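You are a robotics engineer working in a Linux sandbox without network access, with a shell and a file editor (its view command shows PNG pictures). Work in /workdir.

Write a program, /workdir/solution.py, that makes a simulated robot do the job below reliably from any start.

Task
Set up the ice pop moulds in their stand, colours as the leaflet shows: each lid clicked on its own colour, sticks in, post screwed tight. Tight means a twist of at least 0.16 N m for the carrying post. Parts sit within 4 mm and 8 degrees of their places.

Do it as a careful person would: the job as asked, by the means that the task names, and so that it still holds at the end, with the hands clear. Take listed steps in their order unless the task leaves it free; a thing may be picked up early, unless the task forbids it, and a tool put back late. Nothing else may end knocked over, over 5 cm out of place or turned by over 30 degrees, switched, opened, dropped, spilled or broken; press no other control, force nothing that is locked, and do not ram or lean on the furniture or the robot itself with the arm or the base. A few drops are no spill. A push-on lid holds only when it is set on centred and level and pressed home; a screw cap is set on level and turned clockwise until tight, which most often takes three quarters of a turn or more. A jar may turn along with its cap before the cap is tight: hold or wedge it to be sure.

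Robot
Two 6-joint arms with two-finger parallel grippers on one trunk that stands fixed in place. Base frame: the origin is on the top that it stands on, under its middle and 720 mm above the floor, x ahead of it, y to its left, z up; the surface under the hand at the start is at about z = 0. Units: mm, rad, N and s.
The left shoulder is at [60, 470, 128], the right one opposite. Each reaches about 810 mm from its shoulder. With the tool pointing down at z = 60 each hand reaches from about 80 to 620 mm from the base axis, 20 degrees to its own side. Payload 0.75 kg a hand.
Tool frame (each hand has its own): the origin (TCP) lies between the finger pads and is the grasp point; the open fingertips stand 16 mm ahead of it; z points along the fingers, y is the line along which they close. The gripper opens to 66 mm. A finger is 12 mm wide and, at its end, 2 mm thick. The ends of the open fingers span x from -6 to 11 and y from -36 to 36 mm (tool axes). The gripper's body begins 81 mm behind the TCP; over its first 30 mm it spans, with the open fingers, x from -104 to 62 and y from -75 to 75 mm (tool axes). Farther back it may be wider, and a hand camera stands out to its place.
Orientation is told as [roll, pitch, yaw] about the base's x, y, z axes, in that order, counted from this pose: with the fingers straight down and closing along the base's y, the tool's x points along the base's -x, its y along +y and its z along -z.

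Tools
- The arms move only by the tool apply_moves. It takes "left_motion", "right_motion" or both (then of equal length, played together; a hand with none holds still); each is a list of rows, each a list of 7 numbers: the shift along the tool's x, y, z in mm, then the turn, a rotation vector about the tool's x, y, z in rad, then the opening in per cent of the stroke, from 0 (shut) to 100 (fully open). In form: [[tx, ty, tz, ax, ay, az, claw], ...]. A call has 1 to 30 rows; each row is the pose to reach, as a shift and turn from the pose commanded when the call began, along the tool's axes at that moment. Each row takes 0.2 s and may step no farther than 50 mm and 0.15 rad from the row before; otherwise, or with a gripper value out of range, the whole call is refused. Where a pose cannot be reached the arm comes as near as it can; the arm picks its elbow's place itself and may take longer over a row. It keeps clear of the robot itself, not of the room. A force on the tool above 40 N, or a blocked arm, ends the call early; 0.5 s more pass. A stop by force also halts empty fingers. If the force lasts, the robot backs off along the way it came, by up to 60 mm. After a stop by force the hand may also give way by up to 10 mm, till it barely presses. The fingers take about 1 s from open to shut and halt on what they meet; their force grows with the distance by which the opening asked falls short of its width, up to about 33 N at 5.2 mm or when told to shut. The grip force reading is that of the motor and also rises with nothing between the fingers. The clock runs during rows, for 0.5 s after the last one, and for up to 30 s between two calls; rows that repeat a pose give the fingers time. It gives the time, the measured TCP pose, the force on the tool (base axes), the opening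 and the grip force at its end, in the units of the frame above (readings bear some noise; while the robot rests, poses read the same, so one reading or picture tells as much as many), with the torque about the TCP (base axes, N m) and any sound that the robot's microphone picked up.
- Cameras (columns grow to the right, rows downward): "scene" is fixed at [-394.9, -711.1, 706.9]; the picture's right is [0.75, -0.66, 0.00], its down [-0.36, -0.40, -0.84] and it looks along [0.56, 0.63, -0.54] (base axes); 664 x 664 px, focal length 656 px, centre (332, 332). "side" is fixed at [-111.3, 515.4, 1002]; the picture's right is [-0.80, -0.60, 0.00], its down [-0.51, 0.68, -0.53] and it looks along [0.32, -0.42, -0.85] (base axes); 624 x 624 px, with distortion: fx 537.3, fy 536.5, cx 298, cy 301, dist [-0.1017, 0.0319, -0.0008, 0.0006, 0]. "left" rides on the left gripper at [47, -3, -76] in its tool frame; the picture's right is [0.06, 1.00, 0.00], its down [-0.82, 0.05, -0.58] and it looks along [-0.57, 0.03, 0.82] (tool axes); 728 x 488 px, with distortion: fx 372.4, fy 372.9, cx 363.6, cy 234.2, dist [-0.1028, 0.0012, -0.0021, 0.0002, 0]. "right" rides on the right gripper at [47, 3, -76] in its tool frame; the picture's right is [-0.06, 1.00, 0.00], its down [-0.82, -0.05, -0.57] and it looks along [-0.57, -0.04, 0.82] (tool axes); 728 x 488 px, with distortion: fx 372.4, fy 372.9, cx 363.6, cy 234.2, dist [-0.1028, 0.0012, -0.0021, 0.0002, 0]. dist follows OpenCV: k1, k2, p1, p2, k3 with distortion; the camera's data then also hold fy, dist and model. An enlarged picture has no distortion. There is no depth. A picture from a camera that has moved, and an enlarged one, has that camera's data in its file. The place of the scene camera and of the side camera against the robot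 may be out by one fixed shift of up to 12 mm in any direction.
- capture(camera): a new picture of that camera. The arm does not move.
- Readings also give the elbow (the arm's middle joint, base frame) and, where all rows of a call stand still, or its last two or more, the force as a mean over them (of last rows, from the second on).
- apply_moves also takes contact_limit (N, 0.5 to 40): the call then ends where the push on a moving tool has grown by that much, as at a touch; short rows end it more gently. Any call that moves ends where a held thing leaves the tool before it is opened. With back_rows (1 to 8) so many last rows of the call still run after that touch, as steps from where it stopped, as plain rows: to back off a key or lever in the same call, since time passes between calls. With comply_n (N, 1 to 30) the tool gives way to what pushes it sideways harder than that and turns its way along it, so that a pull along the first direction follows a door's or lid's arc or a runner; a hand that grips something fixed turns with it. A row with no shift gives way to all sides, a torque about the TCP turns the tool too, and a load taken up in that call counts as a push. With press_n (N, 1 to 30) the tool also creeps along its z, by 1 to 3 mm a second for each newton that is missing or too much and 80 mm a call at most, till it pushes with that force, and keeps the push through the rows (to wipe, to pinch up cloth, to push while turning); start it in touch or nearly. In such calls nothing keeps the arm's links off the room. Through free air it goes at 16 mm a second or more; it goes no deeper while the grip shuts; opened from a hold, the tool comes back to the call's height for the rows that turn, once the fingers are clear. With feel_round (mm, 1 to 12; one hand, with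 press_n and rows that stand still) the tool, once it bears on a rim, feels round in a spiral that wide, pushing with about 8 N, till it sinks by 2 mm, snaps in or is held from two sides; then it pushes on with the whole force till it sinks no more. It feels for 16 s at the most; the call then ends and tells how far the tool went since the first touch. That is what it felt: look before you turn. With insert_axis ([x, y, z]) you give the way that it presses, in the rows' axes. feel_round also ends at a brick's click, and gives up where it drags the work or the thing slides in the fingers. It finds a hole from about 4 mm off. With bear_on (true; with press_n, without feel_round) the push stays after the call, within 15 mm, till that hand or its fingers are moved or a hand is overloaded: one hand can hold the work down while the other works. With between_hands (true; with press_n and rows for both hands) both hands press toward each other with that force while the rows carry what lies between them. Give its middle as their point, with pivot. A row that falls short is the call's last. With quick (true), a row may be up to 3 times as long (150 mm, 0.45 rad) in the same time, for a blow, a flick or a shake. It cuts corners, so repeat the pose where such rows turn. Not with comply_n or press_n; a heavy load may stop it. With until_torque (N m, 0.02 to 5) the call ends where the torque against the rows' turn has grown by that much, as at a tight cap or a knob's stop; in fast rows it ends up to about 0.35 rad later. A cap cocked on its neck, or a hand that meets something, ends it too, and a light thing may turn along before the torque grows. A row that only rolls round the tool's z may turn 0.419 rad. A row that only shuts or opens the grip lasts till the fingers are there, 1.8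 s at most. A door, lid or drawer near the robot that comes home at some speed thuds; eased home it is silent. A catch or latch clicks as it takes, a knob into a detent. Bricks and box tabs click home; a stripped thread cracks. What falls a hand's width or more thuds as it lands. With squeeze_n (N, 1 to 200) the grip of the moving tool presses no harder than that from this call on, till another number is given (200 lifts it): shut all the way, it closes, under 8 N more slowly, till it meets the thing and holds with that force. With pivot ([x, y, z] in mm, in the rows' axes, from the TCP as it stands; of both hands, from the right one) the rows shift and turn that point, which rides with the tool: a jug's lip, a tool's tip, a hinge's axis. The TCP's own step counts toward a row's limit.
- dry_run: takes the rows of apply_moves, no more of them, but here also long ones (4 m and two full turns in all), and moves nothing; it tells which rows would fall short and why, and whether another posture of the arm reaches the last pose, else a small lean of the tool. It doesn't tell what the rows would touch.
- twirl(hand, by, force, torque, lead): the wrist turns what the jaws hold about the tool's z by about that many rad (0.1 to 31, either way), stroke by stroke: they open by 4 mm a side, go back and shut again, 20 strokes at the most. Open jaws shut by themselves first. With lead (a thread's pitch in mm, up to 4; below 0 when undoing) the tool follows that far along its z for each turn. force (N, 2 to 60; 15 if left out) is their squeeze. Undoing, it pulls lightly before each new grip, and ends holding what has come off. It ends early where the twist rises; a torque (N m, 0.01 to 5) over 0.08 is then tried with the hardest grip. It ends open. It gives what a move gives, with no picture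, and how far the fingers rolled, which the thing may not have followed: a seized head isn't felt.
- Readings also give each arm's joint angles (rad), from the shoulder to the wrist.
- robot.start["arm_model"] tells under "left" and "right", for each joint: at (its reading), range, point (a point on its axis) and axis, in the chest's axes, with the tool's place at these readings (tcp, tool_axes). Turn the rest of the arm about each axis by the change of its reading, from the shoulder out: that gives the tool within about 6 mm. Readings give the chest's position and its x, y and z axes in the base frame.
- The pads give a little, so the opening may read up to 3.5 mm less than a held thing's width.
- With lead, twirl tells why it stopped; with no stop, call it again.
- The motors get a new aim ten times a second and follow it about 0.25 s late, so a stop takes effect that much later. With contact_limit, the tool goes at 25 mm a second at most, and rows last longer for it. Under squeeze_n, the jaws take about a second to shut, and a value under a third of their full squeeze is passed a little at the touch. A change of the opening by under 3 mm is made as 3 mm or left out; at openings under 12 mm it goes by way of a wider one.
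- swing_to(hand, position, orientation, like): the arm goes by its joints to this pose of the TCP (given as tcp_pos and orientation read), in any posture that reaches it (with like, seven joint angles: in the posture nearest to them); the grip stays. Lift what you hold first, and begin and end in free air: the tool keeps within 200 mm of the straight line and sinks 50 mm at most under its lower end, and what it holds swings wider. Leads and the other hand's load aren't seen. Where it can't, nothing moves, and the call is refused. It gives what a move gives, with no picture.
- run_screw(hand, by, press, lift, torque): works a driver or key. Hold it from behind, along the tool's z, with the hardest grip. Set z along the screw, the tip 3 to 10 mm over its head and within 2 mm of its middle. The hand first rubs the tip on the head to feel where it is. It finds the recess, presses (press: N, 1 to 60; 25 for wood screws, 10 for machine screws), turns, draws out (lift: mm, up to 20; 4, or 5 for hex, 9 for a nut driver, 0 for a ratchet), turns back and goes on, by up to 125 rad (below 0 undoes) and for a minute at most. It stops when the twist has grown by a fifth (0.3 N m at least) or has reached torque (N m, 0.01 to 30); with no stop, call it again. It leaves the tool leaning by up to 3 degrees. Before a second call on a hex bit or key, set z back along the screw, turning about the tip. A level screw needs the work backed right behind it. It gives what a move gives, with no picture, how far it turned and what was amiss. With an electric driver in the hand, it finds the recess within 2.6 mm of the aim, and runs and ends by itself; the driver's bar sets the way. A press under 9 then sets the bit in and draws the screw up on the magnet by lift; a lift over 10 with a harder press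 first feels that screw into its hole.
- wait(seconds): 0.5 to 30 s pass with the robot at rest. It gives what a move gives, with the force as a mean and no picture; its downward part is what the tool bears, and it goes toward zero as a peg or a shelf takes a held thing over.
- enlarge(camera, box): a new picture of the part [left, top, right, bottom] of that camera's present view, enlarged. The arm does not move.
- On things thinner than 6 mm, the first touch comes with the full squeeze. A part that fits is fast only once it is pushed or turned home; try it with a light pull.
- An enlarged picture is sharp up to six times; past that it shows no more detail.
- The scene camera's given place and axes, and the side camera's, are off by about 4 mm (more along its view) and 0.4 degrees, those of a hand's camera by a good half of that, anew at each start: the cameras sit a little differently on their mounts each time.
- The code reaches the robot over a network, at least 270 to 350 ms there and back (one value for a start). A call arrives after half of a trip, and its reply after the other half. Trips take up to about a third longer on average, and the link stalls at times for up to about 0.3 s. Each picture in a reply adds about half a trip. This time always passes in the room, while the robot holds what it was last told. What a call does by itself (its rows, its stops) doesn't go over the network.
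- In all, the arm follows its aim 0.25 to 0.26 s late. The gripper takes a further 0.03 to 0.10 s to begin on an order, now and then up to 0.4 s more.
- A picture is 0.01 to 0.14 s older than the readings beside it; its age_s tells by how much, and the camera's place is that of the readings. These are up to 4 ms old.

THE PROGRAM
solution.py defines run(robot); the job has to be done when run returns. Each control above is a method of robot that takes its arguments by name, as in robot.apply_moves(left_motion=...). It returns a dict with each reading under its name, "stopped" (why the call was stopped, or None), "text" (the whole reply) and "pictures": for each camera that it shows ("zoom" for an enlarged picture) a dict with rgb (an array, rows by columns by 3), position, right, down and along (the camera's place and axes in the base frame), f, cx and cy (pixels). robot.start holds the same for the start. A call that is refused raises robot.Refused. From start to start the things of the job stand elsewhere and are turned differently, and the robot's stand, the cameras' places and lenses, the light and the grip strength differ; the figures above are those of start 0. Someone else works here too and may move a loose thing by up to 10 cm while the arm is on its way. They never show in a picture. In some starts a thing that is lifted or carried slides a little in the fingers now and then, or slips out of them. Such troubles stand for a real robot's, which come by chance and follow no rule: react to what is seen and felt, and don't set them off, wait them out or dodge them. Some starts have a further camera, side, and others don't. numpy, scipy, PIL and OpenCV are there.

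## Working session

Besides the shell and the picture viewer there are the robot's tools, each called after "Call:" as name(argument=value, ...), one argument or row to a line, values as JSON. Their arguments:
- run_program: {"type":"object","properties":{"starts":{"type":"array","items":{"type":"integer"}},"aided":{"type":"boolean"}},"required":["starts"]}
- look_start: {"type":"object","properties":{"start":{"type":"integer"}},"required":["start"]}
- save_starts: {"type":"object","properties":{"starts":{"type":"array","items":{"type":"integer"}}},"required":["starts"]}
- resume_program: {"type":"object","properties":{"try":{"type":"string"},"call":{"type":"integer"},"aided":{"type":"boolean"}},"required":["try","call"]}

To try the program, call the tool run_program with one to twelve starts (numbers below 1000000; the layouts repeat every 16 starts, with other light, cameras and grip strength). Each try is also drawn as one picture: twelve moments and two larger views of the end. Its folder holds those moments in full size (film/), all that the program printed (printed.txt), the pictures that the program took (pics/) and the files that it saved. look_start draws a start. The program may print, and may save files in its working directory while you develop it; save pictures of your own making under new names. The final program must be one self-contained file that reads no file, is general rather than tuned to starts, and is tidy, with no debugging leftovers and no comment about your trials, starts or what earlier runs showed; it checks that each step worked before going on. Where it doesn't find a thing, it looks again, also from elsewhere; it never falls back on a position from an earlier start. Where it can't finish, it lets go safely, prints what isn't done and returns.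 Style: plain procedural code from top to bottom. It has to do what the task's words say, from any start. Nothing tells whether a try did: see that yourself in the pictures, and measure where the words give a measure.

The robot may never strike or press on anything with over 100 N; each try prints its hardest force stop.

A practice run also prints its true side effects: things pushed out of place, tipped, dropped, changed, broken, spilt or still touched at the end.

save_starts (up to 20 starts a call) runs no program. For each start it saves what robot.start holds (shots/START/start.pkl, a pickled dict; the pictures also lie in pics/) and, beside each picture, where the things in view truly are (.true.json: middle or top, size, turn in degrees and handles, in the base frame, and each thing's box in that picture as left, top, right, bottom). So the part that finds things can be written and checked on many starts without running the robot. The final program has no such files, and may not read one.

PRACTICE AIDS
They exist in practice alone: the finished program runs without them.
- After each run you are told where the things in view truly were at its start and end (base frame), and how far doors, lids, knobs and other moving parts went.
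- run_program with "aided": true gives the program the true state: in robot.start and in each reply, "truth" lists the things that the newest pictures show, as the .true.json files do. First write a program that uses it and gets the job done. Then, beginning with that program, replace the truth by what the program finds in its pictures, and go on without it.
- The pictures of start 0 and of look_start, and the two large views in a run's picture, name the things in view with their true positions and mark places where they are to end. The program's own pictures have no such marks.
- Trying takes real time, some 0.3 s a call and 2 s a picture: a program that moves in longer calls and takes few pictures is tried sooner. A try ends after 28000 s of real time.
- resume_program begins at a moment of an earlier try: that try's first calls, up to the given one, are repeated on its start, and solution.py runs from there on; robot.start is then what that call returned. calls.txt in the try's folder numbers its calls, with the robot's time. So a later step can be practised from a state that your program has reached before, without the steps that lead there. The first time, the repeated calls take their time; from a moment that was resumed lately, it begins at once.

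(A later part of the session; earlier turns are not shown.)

```bash
cd /workdir && cat src/a_geom.py src/b_arm.py src/c_shape.py src/d_models.py
```

```text
"""Ice pop set: screw the post on, then put in the moulds, the lids and the sticks.

Lengths are in mm, angles in rad, poses are 4 x 4 matrices in the base frame.
Each part is found by fitting its outline to the pictures. A grip is chosen that is
free of collisions at both ends; the hand's camera then guides the pick and the placing.
"""
import collections
import functools
import itertools

import cv2
import numpy as np
from numpy.linalg import inv, norm
from scipy.optimize import least_squares
from scipy.spatial import ConvexHull
from scipy.spatial.transform import Rotation

HANDS = ("left", "right")
COLOURS = ("red", "orange", "yellow", "green", "blue", "purple")
UP = np.array([0.0, 0.0, 1.0])


# ---------------------------------------------------------------- poses

def rot_x(a):
    c, s = np.cos(a), np.sin(a)
    return np.array([[1, 0, 0], [0, c, -s], [0, s, c]])


def rot_y(a):
    c, s = np.cos(a), np.sin(a)
    return np.array([[c, 0, s], [0, 1, 0], [-s, 0, c]])


def rot_z(a):
    c, s = np.cos(a), np.sin(a)
    return np.array([[c, -s, 0], [s, c, 0], [0, 0, 1]])


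def pose(R=None, p=(0, 0, 0)):
    T = np.eye(4)
    if R is not None:
        T[:3, :3] = R
    T[:3, 3] = p
    return T


def shift(x, y, z):
    return pose(None, (x, y, z))


def flat(x, y, yaw, z=0.0):
    return pose(rot_z(yaw), (x, y, z))


def twist(x):
    """The pose for a shift and a rotation vector."""
    return pose(cv2.Rodrigues(np.array(x[3:6], float))[0], x[:3])


def untwist(T):
    return np.r_[T[:3, 3], Rotation.from_matrix(T[:3, :3]).as_rotvec()]


def apply(T, P):
    return np.asarray(P) @ T[:3, :3].T + T[:3, 3]


def unit(v):
    return v / (norm(v, axis=-1, keepdims=True) + 1e-12)


def angle(a, b):
    return float(np.arccos(np.clip(unit(a) @ unit(b), -1, 1)))


def wrap(a):
    return (a + np.pi) % (2 * np.pi) - np.pi


def heading(T):
    return np.arctan2(T[1, 0], T[0, 0])


def level(T):
    return flat(*T[:2, 3], heading(T))


def blend(A, B, t):
    turn = untwist(inv(A) @ B)[3:]
    return pose(A[:3, :3] @ twist(np.r_[0, 0, 0, turn * t])[:3, :3], A[:3, 3] + (B[:3, 3] - A[:3, 3]) * t)


HALF_TURN = flat(0, 0, np.pi)
FINGERS_DOWN = np.diag([-1.0, 1.0, -1.0])


def tool_pose(x, y, z, yaw=0.0, pitch=0.0):
    return pose(rot_z(yaw) @ rot_y(pitch) @ FINGERS_DOWN, (x, y, z))


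# ---------------------------------------------------------------- the arms

SHOULDERS = dict(left=np.array([60.0, 470, 128]), right=np.array([60.0, -470, 128]))
UPPER_ARM, UPPER_BEND, FOREARM, HAND_LENGTH = np.hypot(300, 59.55), np.arctan2(59.55, 300), 300.0, 199.7
WRIST_TO_TOOL = np.array([[0.0, 0, 1], [0, 1, 0], [-1, 0, 0]])
LOWEST = np.array([-2.5, -1.6, 0.5, -2.8, 0.3, -2.85])
HIGHEST = np.array([2.5, 1.12, 2.85, 2.8, 2.05, 2.85])
STROKE = 66.0

arms = {}
sounds = []


class Failed(Exception):
    """A step did not work; the message says why."""


def attempt(step, robot, *more):
    """Take a step; it tells whether the step worked, and prints why not."""
    try:
        step(robot, *more)
        return True
    except (Failed, robot.Refused, ArithmeticError, LookupError, ValueError, cv2.error) as trouble:
        print(trouble)
        return False


def elbow_and_wrist(hand, q):
    out = np.array([np.cos(q[0]), np.sin(q[0]), 0])
    elbow = SHOULDERS[hand] + UPPER_ARM * (out * np.sin(q[1] + UPPER_BEND) + UP * np.cos(q[1] + UPPER_BEND))
    return elbow, elbow + FOREARM * (out * np.sin(q[1] + q[2]) + UP * np.cos(q[1] + q[2]))


def forward(hand, q):
    """The tool's pose at these six joint angles."""
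    R = rot_z(q[0]) @ rot_y(q[1] + q[2] - np.pi / 2) @ rot_x(q[3]) @ rot_y(q[4]) @ rot_x(q[5]) @ WRIST_TO_TOOL
    return pose(R, elbow_and_wrist(hand, q)[1] + HAND_LENGTH * R[:, 2])


def joints_for(hand, T):
    """The joint angles for tool poses, elbow up and wrist bent down; out of reach the arm is stretched."""
    w = T[..., :3, 3] - HAND_LENGTH * T[..., :3, 2] - SHOULDERS[hand]
    turn, rise = np.arctan2(w[..., 1], w[..., 0]), np.arctan2(w[..., 2], np.hypot(w[..., 0], w[..., 1]))
    d = np.clip(norm(w, axis=-1), 20, UPPER_ARM + FOREARM - 0.01)
    upper = np.pi / 2 - rise - np.arccos((UPPER_ARM ** 2 + d * d - FOREARM ** 2) / (2 * UPPER_ARM * d)) - UPPER_BEND
    fore = np.arccos((FOREARM ** 2 + d * d - UPPER_ARM ** 2) / (2 * FOREARM * d)) - rise
    c, s, flatness, drop = np.cos(turn), np.sin(turn), np.cos(fore), np.sin(fore)
    forearm = np.stack([c * flatness, s * flatness, -drop, -s, c, 0 * c, c * drop, s * drop, flatness], -1)
    M = forearm.reshape(w.shape + (3,)) @ T[..., :3, :3] @ WRIST_TO_TOOL.T
    return np.stack([turn, upper, fore + np.pi / 2 - upper, np.arctan2(M[..., 1, 0], -M[..., 2, 0]),
                     np.arccos(np.clip(M[..., 0, 0], -1, 1)), np.arctan2(M[..., 0, 1], M[..., 0, 2])], -1)


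def leeway(hand, q):
    """How far the nearest joint is from the end of its range; below 0 the pose is not to be used."""
    q = q - arms[hand]["offset"]
    return np.minimum(q - LOWEST, HIGHEST - q).min(-1)


def read_pose(reply, hand):
    return pose(Rotation.from_euler("xyz", reply[hand + "_orientation"]).as_matrix() @ FINGERS_DOWN,
                reply[hand + "_tcp_pos"])


def joints(hand):
    return arms[hand]["read"] + arms[hand]["offset"]


def tool(hand):
    """Where the tool truly is: the readings, put right by the calibration."""
    return forward(hand, joints(hand))


def note(reply):
    if reply.get("heard"):
        sounds.append(str(reply["heard"]))
    for hand in HANDS:
        arm = arms[hand]
        arm.update(read=joints_for(hand, read_pose(reply, hand)), width=reply[hand + "_width"],
                   force=np.array(reply[hand + "_ft_force"]))
        if arm["holds"]:
            move_thing(arm["holds"], tool(hand) @ arm["grip"])
    return reply


def set_up_arms(start):
    for hand in HANDS:
        mount = inv(read_pose(start, hand)) @ camera_pose(start["pictures"][hand])
        arms[hand] = dict(offset=np.zeros(6), mount=mount, aim=None, claw=STROKE,
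                          trim=np.zeros((2, 6)), holds=None, grip=None, span=0.0)
    note(start)


def command(hand, read, way):
    """The pose to command so that the joints, which sag and rub, come to these readings going that way."""
    r = norm((elbow_and_wrist(hand, read)[1] - SHOULDERS[hand])[:2])
    sag = np.array([0, 0.07 * r - 7.5, 5.5, 0, 0, 0]) / 1000
    friction = np.array([2.2, 0.026 * r + 7.0, 7.2, 3.0, 3.4, 2.8]) / 1000
    back, forth = arms[hand]["trim"]
    return forward(hand, read - sag + (forth + back) / 2 + way * (friction + (forth - back) / 2))


def take_aim(robot, hand):
    """Give the arm its present place as an absolute aim, since some calls leave the aim unknown."""
    arm = arms[hand]
    arm["aim"] = command(hand, arm["read"], 0)
    orientation = Rotation.from_matrix(arm["aim"][:3, :3] @ FINGERS_DOWN).as_euler("xyz")
    try:
        note(robot.swing_to(hand=hand, position=arm["aim"][:3, 3].tolist(), orientation=orientation.tolist()))
    except robot.Refused:
        arm["aim"] = forward(hand, arm["read"])


def send(robot, hand, aims, **options):
    """Play a list of commanded poses."""
    arm = arms[hand]
    claw = float(np.clip(100 * arm["claw"] / STROKE, 0, 100))
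    for k in range(0, len(aims), 18):
        part = aims[k:k + 18]
        rows = [untwist(inv(arm["aim"]) @ T).tolist() + [claw] for T in part]
        reply = note(robot.apply_moves(**{hand + "_motion": rows}, **options))
        arm["aim"] = part[-1]
        if reply["stopped"] or "press_n" in options or "short" in reply["text"]:
            take_aim(robot, hand)
            break
    if arm["holds"] and arm["width"] < 0.5 * arm["span"]:
        name, arm["holds"] = arm["holds"], None
        lose(name, True)
        raise Failed("the %s slipped out of the fingers" % name)
    return reply


def drive(robot, hand, path, step=36, learn=0.35):
    """Follow a path of true joint angles against sag and friction; that share of the error refines their estimates."""
    arm = arms[hand]
    q, way, aims = arm["read"], np.zeros(6), []
    for goal in path:
        goal = goal - arm["offset"]
        length = norm(forward(hand, q)[:3, 3] - forward(hand, goal)[:3, 3])
        count = int(max(length / step, abs(goal - q)[:3].max() * 450 / step, abs(goal - q).sum() / 0.15)) + 1
        way = np.where(abs(goal - q) > 0.0008, np.sign(goal - q), way)
        aims += [command(hand, at, way) for at in np.linspace(q, goal, count + 1)[1:]]
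        q = goal
    reply = send(robot, hand, spaced(arm["aim"], aims + aims[-1:] * 2 + [command(hand, q, 0)]))
    if norm(forward(hand, q)[:3, 3] - forward(hand, arm["read"])[:3, 3]) > 8:
        take_aim(robot, hand)
    elif not reply["stopped"]:
        error = np.clip(q - arm["read"], -0.012, 0.012)
        arm["trim"] = np.clip(arm["trim"] + learn * error * [way < 0, way > 0], -0.015, 0.015)
    return reply


def spaced(last, aims):
    """The same commanded poses, with more between them where a row would be too long."""
    out = []
    for T in aims:
        D = untwist(inv(last) @ T)
        count = int(max(norm(D[:3]) / 48, norm(D[3:]) / 0.14)) + 1
        out += [blend(last, T, (k + 1) / count) for k in range(count)]
        last = T
    return out


def line(hand, A, B):
    count = int(max(norm(A[:3, 3] - B[:3, 3]) / 15, norm(untwist(inv(A) @ B)[3:]) / 0.1)) + 1
    return [joints_for(hand, blend(A, B, (k + 1) / count)) for k in range(count)]


def glide(robot, hand, T, step=20, learn=0.35):
    """Move the tool in a straight line."""
    return drive(robot, hand, line(hand, tool(hand), T), step, learn)


def settle(robot, hand, T, point=(0, 0, 0), within=0.7):
    """Creep up on a pose until that point of the tool lies right, asking less each time; it gives the error that is left."""
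    for k in range(7):
        if norm((apply(tool(hand), point) - apply(T, point)) * [1, 1, 0.6]) < within + 0.25 * k:
            break
        if glide(robot, hand, T, learn=0.55)["stopped"]:
            break
    return apply(tool(hand), point) - apply(T, point)


def set_jaws(robot, hand, opening, squeeze=200):
    arms[hand]["claw"] = opening
    return send(robot, hand, [arms[hand]["aim"]] * (2 if opening == 0 else 1), squeeze_n=squeeze)


# ---------------------------------------------------------------- shapes

def ring(a, b, z, r=0.0, x=0.0, y=0.0, steps=4):
    """A level rectangle with half sides a and b and corner radius r."""
    points = []
    for k, (i, j) in enumerate(((1, 1), (-1, 1), (-1, -1), (1, -1))):
        for t in (k + np.linspace(0, 1, steps + 1 if r else 1)) * np.pi / 2:
            points.append((x + i * (a - r) + r * np.cos(t), y + j * (b - r) + r * np.sin(t), z))
    return np.array(points)


def circle(r, z, x=0.0, y=0.0, n=24):
    t = np.arange(n) * 2 * np.pi / n
    return np.c_[x + r * np.cos(t), y + r * np.sin(t), np.full(n, float(z))]


def box(x0, x1, y0, y1, z0, z1):
    return np.array(list(itertools.product((x0, x1), (y0, y1), (z0, z1))), float)


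def turned(*sections, x=0.0, y=0.0, n=16):
    """A round solid from its (radius, height) sections."""
    return np.vstack([circle(r, z, x, y, n) for r, z in sections])


def creases(points):
    """The planes of a convex solid, and its edges with the normals of their two faces."""
    hull = ConvexHull(points)
    normals = hull.equations[:, :3]
    edges = [(points[np.delete(corners, n)], (normals[i], normals[j]))
             for i, corners in enumerate(hull.simplices) for n, j in enumerate(hull.neighbors[i])
             if j > i and normals[i] @ normals[j] < 0.999999]
    return np.unique(hull.equations.round(4), axis=0), edges


def shape(solids, rims=(), bulk=None, plain=()):
    """A shape from convex solids (point sets) and the rims of the holes in their faces.

    A rim is (anticlockwise points, sharp); the far side of a rim that is not sharp is not looked for.
    The bulk is what can be bumped into, and the plain solids lack the thing's colour.
    """
    planes, edges = [], []
    for k, points in enumerate(solids):
        sides, lines = creases(points)
        planes.append(sides)
        edges += [(ends, faces, k, points.mean(0), False) for ends, faces in lines]
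    for points, sharp in rims:
        face = unit(np.cross(points[1] - points[0], points[2] - points[1]))
        for a, b in zip(points, np.roll(points, -1, 0)):
            wall = unit(np.cross(face, b - a))
            edges.append(((a, b), (face, wall), -1, (a + b) / 2 - wall, sharp))
    form = dict(zip(("ends", "faces", "owner", "inner", "sharp"), map(np.array, zip(*edges))))
    hulls = [creases(points) for points in bulk or solids]
    skin = np.vstack([np.linspace(a, b, int(norm(a - b) / 6) + 2) for _, lines in hulls for (a, b), _ in lines])
    corners = np.vstack(bulk or solids)
    middle = (corners.min(0) + corners.max(0)) / 2
    form.update(planes=planes, painted=~np.isin(form["owner"], plain), bulk=[sides for sides, _ in hulls],
                skin=skin[np.unique((skin / 4).round(), axis=0, return_index=True)[1]], corners=corners,
                paint=np.vstack([points for k, points in enumerate(bulk or solids) if k not in plain]),
                box=(corners.min(0), corners.max(0)), middle=middle, radius=norm(corners - middle, axis=1).max())
    return form


def distance(form, T, P, most=30.0):
    """How far the nearest of the points P stays from a shape at the pose T, up to a limit."""
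    P = apply(inv(T), P)
    P = P[((P > form["box"][0] - most) & (P < form["box"][1] + most)).all(1)]
    return min([most] + [(P @ planes[:, :3].T + planes[:, 3]).max(1).min() for planes in form["bulk"] if len(P)])


def gap(form, T, other, U):
    A, B = apply(T, form["corners"]), apply(U, other["corners"])
    if (A.min(0) > B.max(0) + 30).any() or (B.min(0) > A.max(0) + 30).any():
        return 30.0
    return min(distance(form, T, apply(U, other["skin"])), distance(other, U, apply(T, form["skin"])))


def resting(form, *down):
    """The pose in which a shape lies on the face nearest to that direction, its middle over the origin."""
    normals = ConvexHull(form["corners"]).equations[:, :3]
    face = normals[(normals @ down).argmax()]
    axis = np.cross(face, -UP) if abs(face[2]) < 0.999 else np.array([1.0, 0, 0])
    R = Rotation.from_rotvec(unit(axis) * angle(face, -UP)).as_matrix()
    x, y, _ = R @ form["middle"]
    return pose(R, (-x, -y, -(form["corners"] @ R[2]).min()))


# ---------------------------------------------------------------- the things

def stick_solids(x=0.0, y=0.0, z=0.0):
    top = [(9.8 * np.cos(t), side, 98.2 + 9.8 * np.sin(t)) for t in np.linspace(0, np.pi, 9) for side in (-3.9, 3.9)]
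    blade = [ring(2.9, 1.5, 0), ring(5.45, 1.5, 5), ring(5.45, 1.5, 65)]
    return [np.vstack([ring(9.8, 3.9, 65), top]) + (x, y, z), np.vstack(blade) + (x, y, z)]


def tray_like(a, b, z, x, y, sharp):
    return [(ring(a, b, z, 0, i * x, j * y), sharp) for j in (-1, 1) for i in (1, 0, -1)]


PLATE, FLOOR, MOULD_SEAT, MOULD_TOP, LID_PLUG, STICK_BLADE = 59.0, 5.0, 8.0, 88.0, 7.0, 65.0
SLOTS = [shift(85 * i, 40 * j, MOULD_SEAT) for j in (-1, 1) for i in (1, 0, -1)]
STICK_SEATS = [shift(45 * i, 22 * j, 7) for i in (-1, 0, 1) for j in (-1, 1)]
LEAFLET_LEAN = pose(rot_y(np.radians(30)))
PANEL = apply(LEAFLET_LEAN, [(0, -126 + 43 * i, 65 - 21 * j) for j in (-1, 1) for i in (1, 0, -1)] + [(0, -126, 65)])

LID_CAP = np.vstack([ring(27.35, 15.35, LID_PLUG, 6.3), ring(27.25, 15.25, 17, 6.3)])
FLANGE = np.vstack([ring(27.6, 15.6, 84, 6.3), ring(27.5, 15.5, MOULD_TOP, 6.3)])
STUD = turned((3.9, PLATE), (3.9, PLATE + 11), (3, PLATE + 12), n=12)
BLOCK = box(-115, 75, -40, 40, 0, 41)
SHEET = apply(LEAFLET_LEAN, box(0, 0.5, -210, 210, 0, 300))
MOULD_BODY = np.vstack([ring(21, 8.4, 0, 3.3), ring(22, 9.4, 1, 4.3), ring(25, 13, 84, 4.3)])
LID_SEAT = shift(0, 0, MOULD_TOP - LID_PLUG)
STICK_SEAT = shift(0, 0, 17 - STICK_BLADE)
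FORMS = dict(
    capped=shape([MOULD_BODY, np.vstack([FLANGE, apply(LID_SEAT, LID_CAP)])],
                 [(apply(LID_SEAT, ring(7.4, 3.45, 17, 1, steps=2)), False)]),
    mould=shape([MOULD_BODY, FLANGE], [(ring(23, 11, MOULD_TOP, 1, steps=2), True)]),
    lid=shape([LID_CAP, np.vstack([ring(19.3, 7.5, 0, 3.5, steps=2), ring(21.7, 9.8, LID_PLUG, 4.3, steps=2)])],
              [(ring(7.4, 3.45, 17, 1, steps=2), False), (ring(5.7, 1.85, 0)[::-1], True)]),
    stick=shape(stick_solids()),
    post=shape([turned((8, 0), (8, 98)), turned((8, 98), (15, 102), (15, 120.3), (12, 124))], plain=[0]),
    stand=shape([box(-135, 135, -70, 70, PLATE - 0.3, PLATE), box(-134.5, 134.5, -69, 69, FLOOR - 0.3, FLOOR), STUD]
                + [turned((4.8, FLOOR), (4.8, PLATE - 3), x=125 * i, y=60 * j, n=12) for i in (-1, 1) for j in (-1, 1)],
                tray_like(25.1, 13.3, PLATE, 85, 40, False), [box(-135, 135, -70, 70, 0, PLATE), STUD]),
    block=shape([BLOCK], [(circle(9, 41, -90, 0, 12), True)] + [(ring(6, 2.5, 41, 0, *T[:2, 3]), True) for T in STICK_SEATS]),
    tray=shape([box(-107, 107, -62, 62, 0, 23)], tray_like(23.4, 11.5, 23, 69.5, 35, True)),
    leaflet=shape([SHEET], bulk=[np.vstack([SHEET, [(192, -210, 0), (192, 210, 0)]])]),
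    robot=shape([turned((58, 0), (58, 50), (36, 110), n=12), np.vstack([circle(26, 100, n=8), circle(26, 580, -150, n=8)])]
                + [turned((110, 0), (110, 90), x=66, y=y) for y in (-470, 470)]
                + [turned((72, 0), (72, 170), x=60, y=y, n=8) for y in (-470, 470)]))
RESTS = {kind: [resting(FORMS[kind], *down) for down in ways] for kind, ways in dict(
    mould=((0, 0, -1), (0, 1, -0.08), (1, 0, -0.07), (0, 0, 1)), lid=((0, 0, -1), (0, 1, 0), (0, 0, 1)),
    post=((1, 0, -0.07), (0, 0, 1)), stick=((0, 1, 0),)).items()}
FULL_BLOCK = shape([BLOCK] + [s for T in STICK_SEATS for s in stick_solids(*T[:3, 3])], [(circle(9, 41, -90, 0, 12), True)])


def finger(opening, side, sections):
    """A finger from its sections: (z, least x, most x, inner face, outer face)."""
    return np.array([(x, side * (opening / 2 + y), z) for z, x0, x1, y0, y1 in sections for x in (x0, x1) for y in (y0, y1)])


FINGER_TIP = ((16, -1, 9, -0.07, 1.75), (-50, -25, 22, 6.65, 30.9))
FINGER = ((16, -2, 10, 0, 2), (-31, -18.5, 19, 4.7, 23.5), (-51, -26, 27, 6.7, 27.5), (-73, -28, 29, 8, 27.5))
HAND_BODY = [box(-21, 19, -76, 76, -110, -73), box(-41, 30, -76, 76, -110, -86), box(18, 62, -13, 13, -110, -72),
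             box(-118, -38, -24, 24, -140, -91), turned((40, -110), (40, -235), n=8)]


@functools.lru_cache(None)
def finger_shape(opening):
    return shape([finger(opening, side, FINGER) for side in (-1, 1)])


@functools.lru_cache(None)
def hand_shape(opening):
    return shape([finger(opening, side, FINGER) for side in (-1, 1)] + HAND_BODY)


STICKS = ["stick %d" % (k + 1) for k in range(6)]

things = {}
lost = {}
done = set()


def add_thing(name, kind, T, colour=None, host=None):
    """Enter a thing; T is its seat in the frame of its host, if it has one."""
    things[name] = dict(kind=kind, form=FORMS[kind], T=things[host]["T"] @ T if host else T, colour=colour, host=host, seat=T)


def move_thing(name, T):
    """Give a thing a new pose; what sits in it goes along."""
    change = T @ inv(things[name]["T"])
    things[name]["T"] = T
    for other, thing in things.items():
        if thing["host"] == name:
            move_thing(other, change @ thing["T"])


def lose(name, fallen):
    """Note that a part is no longer where it was, and whether it fell."""
    lost[name] = dict(things.pop(name), fallen=fallen, searches=0)
    done.discard(name)


def guests(name):
    return [other for other, thing in things.items() if thing["host"] == name]


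def rides_on(name, host):
    return name is not None and (name == host or rides_on(things[name]["host"], host))
```

```bash
cd /workdir && cat src/e_see.py
```

```text
# ---------------------------------------------------------------- pictures

HUES = dict(red=(-1, 15, 0.40), orange=(27, 14, 0.40), yellow=(52, 13, 0.30),
            green=(122, 42, 0.24), blue=(212, 26, 0.24), purple=(274, 28, 0.24))

fixed_cameras = {}
open_views = {}
maps = {}
view_numbers = itertools.count()


def remembered(make):
    """Keep the latest maps that a function makes from views."""
    def recall(view, *more):
        key = (make, view["number"], more)
        maps[key] = maps.pop(key) if key in maps else make(view, *more)
        if len(maps) > 50:
            del maps[next(iter(maps))]
        return maps[key]
    return recall


def camera_pose(picture):
    U, _, V = np.linalg.svd(np.c_[picture["right"], picture["down"], picture["along"]])
    return pose(U @ V, picture["position"])


def make_view(picture, camera):
    """A picture, made ready for fitting; for a hand's camera with the arm's readings."""
    view = dict(camera=camera, number=next(view_numbers), T=camera_pose(picture), rgb=picture["rgb"],
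                size=np.array(picture["rgb"].shape[1::-1]),
                f=np.array([picture["f"], picture.get("fy", picture["f"])]), c=np.array([picture["cx"], picture["cy"]]),
                dist=np.array(picture.get("dist", np.zeros(5)), float))
    if camera in HANDS:
        view.update(read=arms[camera]["read"], width=arms[camera]["width"])
    return correct_view(view)


def correct_view(view):
    """Put the view's camera where the calibration says that it is."""
    camera = view["camera"]
    if camera in HANDS:
        view["tool"] = forward(camera, view["read"] + arms[camera]["offset"])
        view["T"] = view["tool"] @ arms[camera]["mount"]
    else:
        view["T"] = fixed_cameras.setdefault(camera, view["T"])
    return view


def look(robot, camera):
    return make_view(robot.capture(camera=camera)["pictures"][camera], camera)


def look_closely(robot, hand, P):
    """An enlarged picture of the points P from a hand's camera."""
    view = dict(open_views[hand], T=tool(hand) @ arms[hand]["mount"])
    u, size = pixels(view, P), view["size"]
    half = np.clip((np.ptp(u, axis=0) / size).max() / 2 + 0.03, 0.2, 0.5) * size
    middle = np.clip((u.max(0) + u.min(0)) / 2, half, size - half)
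    box = np.r_[middle - half, middle + half].round().astype(int).tolist()
    return make_view(robot.enlarge(camera=hand, box=box)["pictures"]["zoom"], hand)


def project(view, P):
    """Pixels of points that are given in the camera's frame."""
    z = np.maximum(P[..., 2], 1.0)
    x, y = P[..., 0] / z, P[..., 1] / z
    k1, k2, p1, p2, k3 = view["dist"].tolist()
    r2 = np.minimum(x * x + y * y, 2.5)
    k = 1 + r2 * (k1 + r2 * (k2 + r2 * k3))
    u = x * k + 2 * p1 * x * y + p2 * (r2 + 2 * x * x)
    v = y * k + 2 * p2 * x * y + p1 * (r2 + 2 * y * y)
    (fx, fy), (cx, cy) = view["f"].tolist(), view["c"].tolist()
    return np.stack([u * fx + cx, v * fy + cy], -1)


def pixels(view, P):
    return project(view, apply(inv(view["T"]), P))


def in_picture(view, P, border=4):
    P = apply(inv(view["T"]), P)
    u = project(view, P)
    return (P[..., 2] > 15) & (u > border).all(-1) & (u < view["size"] - 1 - border).all(-1)


def rays(view, u):
    K = np.array([[view["f"][0], 0, view["c"][0]], [0, view["f"][1], view["c"][1]], [0, 0, 1]])
    xy = cv2.undistortPoints(np.array(u, float).reshape(-1, 1, 2), K, view["dist"])[:, 0]
    return unit(np.c_[xy, np.ones(len(xy))]) @ view["T"][:3, :3].T


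def at_height(view, u, z):
    d = rays(view, u)
    return view["T"][:3, 3] + d * ((z - view["T"][2, 3]) / np.minimum(d[:, 2], -0.02))[:, None]


def lookup(image, u):
    u = np.ascontiguousarray(u, np.float32)
    return cv2.remap(image, u, None, cv2.INTER_LINEAR, borderMode=cv2.BORDER_CONSTANT)


def smooth(view):
    return cv2.GaussianBlur(view["rgb"].astype(np.float32), (0, 0), 0.8)


@remembered
def lab_map(view):
    return cv2.transform(smooth(view), np.array([[1 / 3, 1 / 3, 1 / 3], [1, -1, 0], [0.5, 0.5, -1]]))


@remembered
def warmth_map(view):
    """How much redder than green each pixel is, whether lit or shaded."""
    lab = lab_map(view)
    return cv2.blur(lab[..., 1] / (lab[..., 0] + 25), (3, 3))


def standing_out(image):
    """By how much each pixel's value exceeds those round it."""
    return image - cv2.medianBlur(np.clip(image, 0, 255).astype(np.uint8), 91)


@remembered
def hsv_map(view):
    return cv2.split(cv2.cvtColor(smooth(view), cv2.COLOR_RGB2HSV))


@remembered
def colour_map(view, colour, ease=0.0):
    """How well each pixel has that colour, from 0 to 1; with ease, paler pixels count too."""
    h, s, v = hsv_map(view)
    if colour == "dark":
        m = np.clip((0.64 - v / np.percentile(v[::4, ::4], 88)) / 0.12, 0, 1) * np.clip((32 - s * v) / 10, 0, 1)
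    elif colour == "pale":
        cooler, brighter = -standing_out(500 * warmth_map(view) + 60) / 20, standing_out(lab_map(view)[..., 0]) / 25
        m = np.clip(cooler + brighter - 0.4, 0, 1) * np.clip(brighter + 1.2, 0, 1) * np.clip((0.3 - s) / 0.08, 0, 1)
    else:
        hue, width, least = HUES[colour]
        off = abs((h - hue + 180) % 360 - 180) - 25 * ease
        m = np.clip((width - off) / 4 + 0.5, 0, 1) * np.clip((s - least + ease) / 0.12, 0, 1) * np.clip((s * v - 10) / 10, 0, 1)
    return m.astype(np.float32)


def clear_map(view):
    """1 where the robot does not hide the table."""
    if "clear" not in view:
        if view["camera"] in HANDS:
            mask = np.zeros(view["size"][::-1], np.uint8)
            skin = finger_shape(round(view["width"]))["skin"]
            for side in (-1, 1):
                u = pixels(view, apply(view["tool"], skin[(skin[:, 1] * side > 0) & (skin[:, 2] > -60)]))
                cv2.fillConvexPoly(mask, cv2.convexHull(u.astype(np.int32)), 1)
        else:
            mask = cv2.morphologyEx((colour_map(view, "dark") > 0.5).astype(np.uint8), cv2.MORPH_OPEN, np.ones((21, 21)))
        view["clear"] = 1 - cv2.dilate(mask, np.ones((9, 9)))
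    return view["clear"]


def at_points(view, image, P):
    """The values of a view's map at the points P."""
    return lookup(image, pixels(view, P).reshape(-1, P.shape[-2], 2)).reshape(P.shape[:-1])


def visible(view, P):
    return in_picture(view, P) * at_points(view, clear_map(view), P).astype(float)


def edge_tensor(lab):
    """How the edges run at each pixel, as a normalised structure tensor."""
    lab = cv2.GaussianBlur(lab, (0, 0), 1.0)
    gx, gy = cv2.Sobel(lab, cv2.CV_32F, 1, 0) / 8, cv2.Sobel(lab, cv2.CV_32F, 0, 1) / 8
    A = np.dstack([(gx * gx).sum(2), (gx * gy).sum(2), (gy * gy).sum(2)])
    return A / (A[..., :1] + A[..., 2:] + 7)


@remembered
def edge_map(view, blur):
    return cv2.GaussianBlur(edge_map(view, 0), (0, 0), blur) if blur else edge_tensor(lab_map(view))


def edge_strength(A, n):
    """The share of an edge that runs across the normal n, less that of other edges."""
    return A[..., 0] * (n[..., 0] ** 2 - 0.4) + 2 * A[..., 1] * n[..., 0] * n[..., 1] + A[..., 2] * (n[..., 1] ** 2 - 0.4)


def behind(planes, eye, P, margin):
    """Which of the points P a convex solid, grown by the margin, hides from the eye."""
    start = planes[:, :3] @ eye + planes[:, 3] - margin
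    slope = (P - eye) @ planes[:, :3].T
    t = -start / np.where(abs(slope) < 1e-9, 1e-9, slope)
    enter = np.where(slope < 0, t, 0).max(1)
    leave = np.where(slope >= 0, t, 1).min(1)
    return enter < np.minimum(leave, 1)


def hidden(eye, P, screens):
    """Which points are hidden by any of the screens, each (shape, pose, margin)."""
    out = np.zeros(len(P), bool)
    way = P - eye
    length = norm(way, axis=1)
    for form, T, margin in screens:
        to_middle = apply(T, form["middle"]) - eye
        along = np.clip(way @ to_middle / length, 0, length)
        near = ~out & (norm(way * (along / length)[:, None] - to_middle, axis=1) < form["radius"] + margin)
        if near.any():
            back = inv(T)
            for planes in form["bulk"]:
                out[near] |= behind(planes, apply(back, eye), apply(back, P[near]), margin)
    return out


def outline(view, form, T, screens=(), most=260, share=1.0):
    """The visible edge points of a shape at the pose T, in the shape's own frame."""
    C = inv(view["T"]) @ T
    eye = inv(C)[:3, 3]
    ends, owner = form["ends"], form["owner"]
    facing = np.einsum("ijk,ik->ij", form["faces"], unit(eye - ends.mean(1)))
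    rim = (facing[:, 0] > 0.15) & (form["sharp"] | (facing[:, 1] < 0.1))
    index = np.flatnonzero(np.where(owner < 0, rim, facing[:, 0] * facing[:, 1] <= 0))
    u = project(view, apply(C, ends[index]))
    lengths = np.clip(norm(u[:, 1] - u[:, 0], axis=1), 1e-3, 900)
    step = max(3.0, share * lengths.sum() / most)
    reach = np.cumsum(lengths)
    at = np.linspace(0, reach[-1], 2 * int(reach[-1] / step) + 3)[1::2]
    k = np.searchsorted(reach, at)
    t = ((reach[k] - at) / lengths[k])[:, None]
    index = index[k]
    X = ends[index, 0] * (1 - t) + ends[index, 1] * t
    across = unit(np.cross(ends[index, 1] - ends[index, 0], X - eye))
    across *= np.sign(((X - form["inner"][index]) * across).sum(1))[:, None]
    keep = (in_picture if view["camera"] in HANDS else visible)(view, apply(T, X)) > 0.5
    solo = owner[index] >= 0
    for k, planes in enumerate(form["planes"]):
        other = owner[index] != k
        keep &= ~(other & behind(planes, eye, X + 0.3 * across, -0.1))
        solo &= ~(other & behind(planes, eye, X + 1.0 * across + unit(X - eye) * 400, 0))
    if keep.any():
        keep[keep] = ~hidden(view["T"][:3, 3], apply(T, X[keep]), screens)
    if share == 1 and step > 4 and keep.mean() < 0.4:
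        return outline(view, form, T, screens, most, keep.mean() + 0.02)
    return dict(X=X[keep], along=unit(np.cross(X - eye, across))[keep], solo=solo[keep],
                painted=form["painted"][index[keep]], scale=view["f"][0] / norm(X - eye, axis=1)[keep], whole=len(X))


def edge_pixels(view, C, edge):
    """Pixels and outward normals of edge points; C holds one or more poses in the camera's frame."""
    X = np.stack([edge["X"], edge["X"] + 0.2 * edge["along"]]).astype(np.float32)
    C = C.astype(np.float32)
    u, ahead = (project(view, P @ np.swapaxes(C[..., :3, :3], -1, -2) + C[..., None, :3, 3]) for P in X)
    du, dv = np.moveaxis(ahead - u, -1, 0)
    return u, np.stack([dv, -du], -1) / (np.hypot(du, dv) + 1e-6)[..., None]


def match_edges(view, C, edge, colour, reach):
    """For each edge point the likeliest edge in the picture, within reach pixels across it."""
    u, n = edge_pixels(view, C, edge)
    s = np.arange(-reach - 1.5, reach + 1.6, 0.5)
    grid = u[:, None] + s[None, :, None] * n[:, None]
    t = n[:, None, ::-1] * [1, -1]
    profile = sum(lookup(lab_map(view), grid + k * t) for k in (-2, -1, 0, 1, 2)) / 5
    g = norm(profile[:, 4:] - profile[:, :-4], axis=2)
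    s, grid = s[2:-2], grid[:, 2:-2]
    score = np.sqrt(np.minimum(g, 60)) * np.exp(-0.5 * (s / (reach + 0.5)) ** 2)
    score *= (g >= np.roll(g, 1, 1)) & (g >= np.roll(g, -1, 1)) & (g > 4)
    score *= (grid > 3).all(-1) & (grid < view["size"] - 4).all(-1)
    score[:, [0, -1]] = 0
    if colour:
        score *= (lookup(colour_map(view, colour, 0.17), grid - 2.5 * n[:, None]) > 0.4) | ~edge["painted"][:, None]
    if colour in HUES:
        score *= 1 - 0.8 * edge["solo"][:, None] * lookup(colour_map(view, colour), grid + 2.5 * n[:, None])
    best = score.argmax(1).clip(1, len(s) - 2)
    rows = np.arange(len(u))
    a, b, c = g[rows, best - 1], g[rows, best], g[rows, best + 1]
    offset = s[best] + np.clip(0.25 * (a - c) / np.minimum(a - 2 * b + c, -1e-6), -0.3, 0.3)
    weight = np.minimum(b / 14, 1) * (score[rows, best] > 0)
    return u + offset[:, None] * n, n, weight


def twists(x):
    T = np.tile(np.eye(4), (len(x), 1, 1))
    T[:, :3, :3] = Rotation.from_rotvec(x[:, 3:]).as_matrix()
    T[:, :3, 3] = x[:, :3]
    return T


def outline_score(view, edge, u, n, colour, blur):
    """For each set of pixels u, how much of an outline lies on edges and has the colour just inside."""
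    score = edge_strength(lookup(edge_map(view, round(blur)), u), n).sum(1) * (1 + blur / 3)
    if colour:
        M = colour_map(view, colour)
        step = (1.5 + 1.5 * blur) * n
        score += (lookup(M, u - step) - lookup(M, u + step) * edge["solo"]) @ edge["painted"] * 0.6
    if colour == "dark":
        W = warmth_map(view)
        contrast = lookup(W, u + 3 * n) - lookup(W, u - 5 * edge["scale"][:, None] * n)
        score += np.clip(contrast / 0.06, -1, 1) @ ~edge["painted"] * 0.6
    return score


def search(views, form, colour, T, pivot, sigma, screens, start):
    """The twist about the pivot, within a few sigma, whose outline lies best on the pictures' edges."""
    rng = np.random.default_rng(0)
    rest = inv(pivot) @ T
    pool, spread = start[None], 1.2
    for stage in range(4):
        x = pool[rng.integers(len(pool), size=700)] + rng.normal(size=(700, 6)) * sigma * spread
        x[:len(pool)] = pool
        poses = pivot @ twists(x) @ rest
        score, count = np.zeros(len(x)), 0
        for view, around in zip(views, screens):
            edge = outline(view, form, poses[0], around, 110)
            if len(edge["X"]) < 4:
                continue
            u, n = edge_pixels(view, inv(view["T"]) @ poses, edge)
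            blur = np.clip(np.median(norm(u - u[0], axis=2)) * 0.16, 1, 6) if stage == 0 else max(1, 3 - stage)
            score += outline_score(view, edge, u, n, colour, blur)
            count += len(edge["X"])
        score = score / max(count, 1) - (0.002 * (x / sigma) ** 2 + 0.0004 * (x / sigma) ** 4).sum(1)
        pool = x[np.argsort(-score)[:(14, 8, 4, 1)[stage]]]
        spread *= 0.42
    return pool[0]


def fit(views, form, colour, T, pivot, sigma, screens, coarse=True, reaches=(6, 4, 3, 2, 2)):
    """Fit a shape's pose to the views, from the guess T.

    The pose may differ from the guess by a twist about the pivot with deviations sigma.
    It gives the pose, the share of the visible outline that was found, and how sure each part of the twist is.
    """
    sigma = np.array(sigma, float)
    rest = inv(pivot) @ T
    x = search(views, form, colour, T, pivot, sigma, screens, np.zeros(6)) if coarse else np.zeros(6)
    nudges = np.r_[np.zeros((1, 6)), np.diag([0.05] * 3 + [0.0005] * 3)]
    result = dict(T=T, quality=0.0, count=0, seen=0.0, info=np.zeros((6, 6)), x=x)
    for reach in reaches:
        found, whole = [], 0
        for view, around in zip(views, screens):
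            now = pivot @ twist(x) @ rest
            edge = outline(view, form, now, around)
            whole += edge["whole"]
            if len(edge["X"]) >= 4:
                found.append((view, edge["X"]) + match_edges(view, inv(view["T"]) @ now, edge, colour, reach))
        if not found:
            return result
        weight = np.concatenate([f[4] for f in found])
        for _ in range(3):
            poses = pivot @ twists(x + nudges) @ rest
            gaps = []
            for view, X, target, n, _ in found:
                C = inv(view["T"]) @ poses
                gaps.append(((project(view, X @ np.swapaxes(C[:, :3, :3], 1, 2) + C[:, None, :3, 3]) - target) * n).sum(2))
            gaps = np.hstack(gaps)
            J = (gaps[1:] - gaps[0]).T / nudges[1:].sum(1)
            w = weight / (1 + (gaps[0] / (0.35 * reach)) ** 2) * min(1, 40 / len(weight)) / 0.6 ** 2
            info = (J * w[:, None]).T @ J
            x = x - np.linalg.solve(info + np.diag(sigma ** -2), J.T @ (w * gaps[0]) + x / sigma ** 2)
        good = (weight > 0) & (abs(gaps[0]) < 1.3)
        result = dict(T=pivot @ twist(x) @ rest, quality=float(good.mean()), count=int(good.sum()),
                      seen=len(good) / whole, info=info, x=x)
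    return result
```

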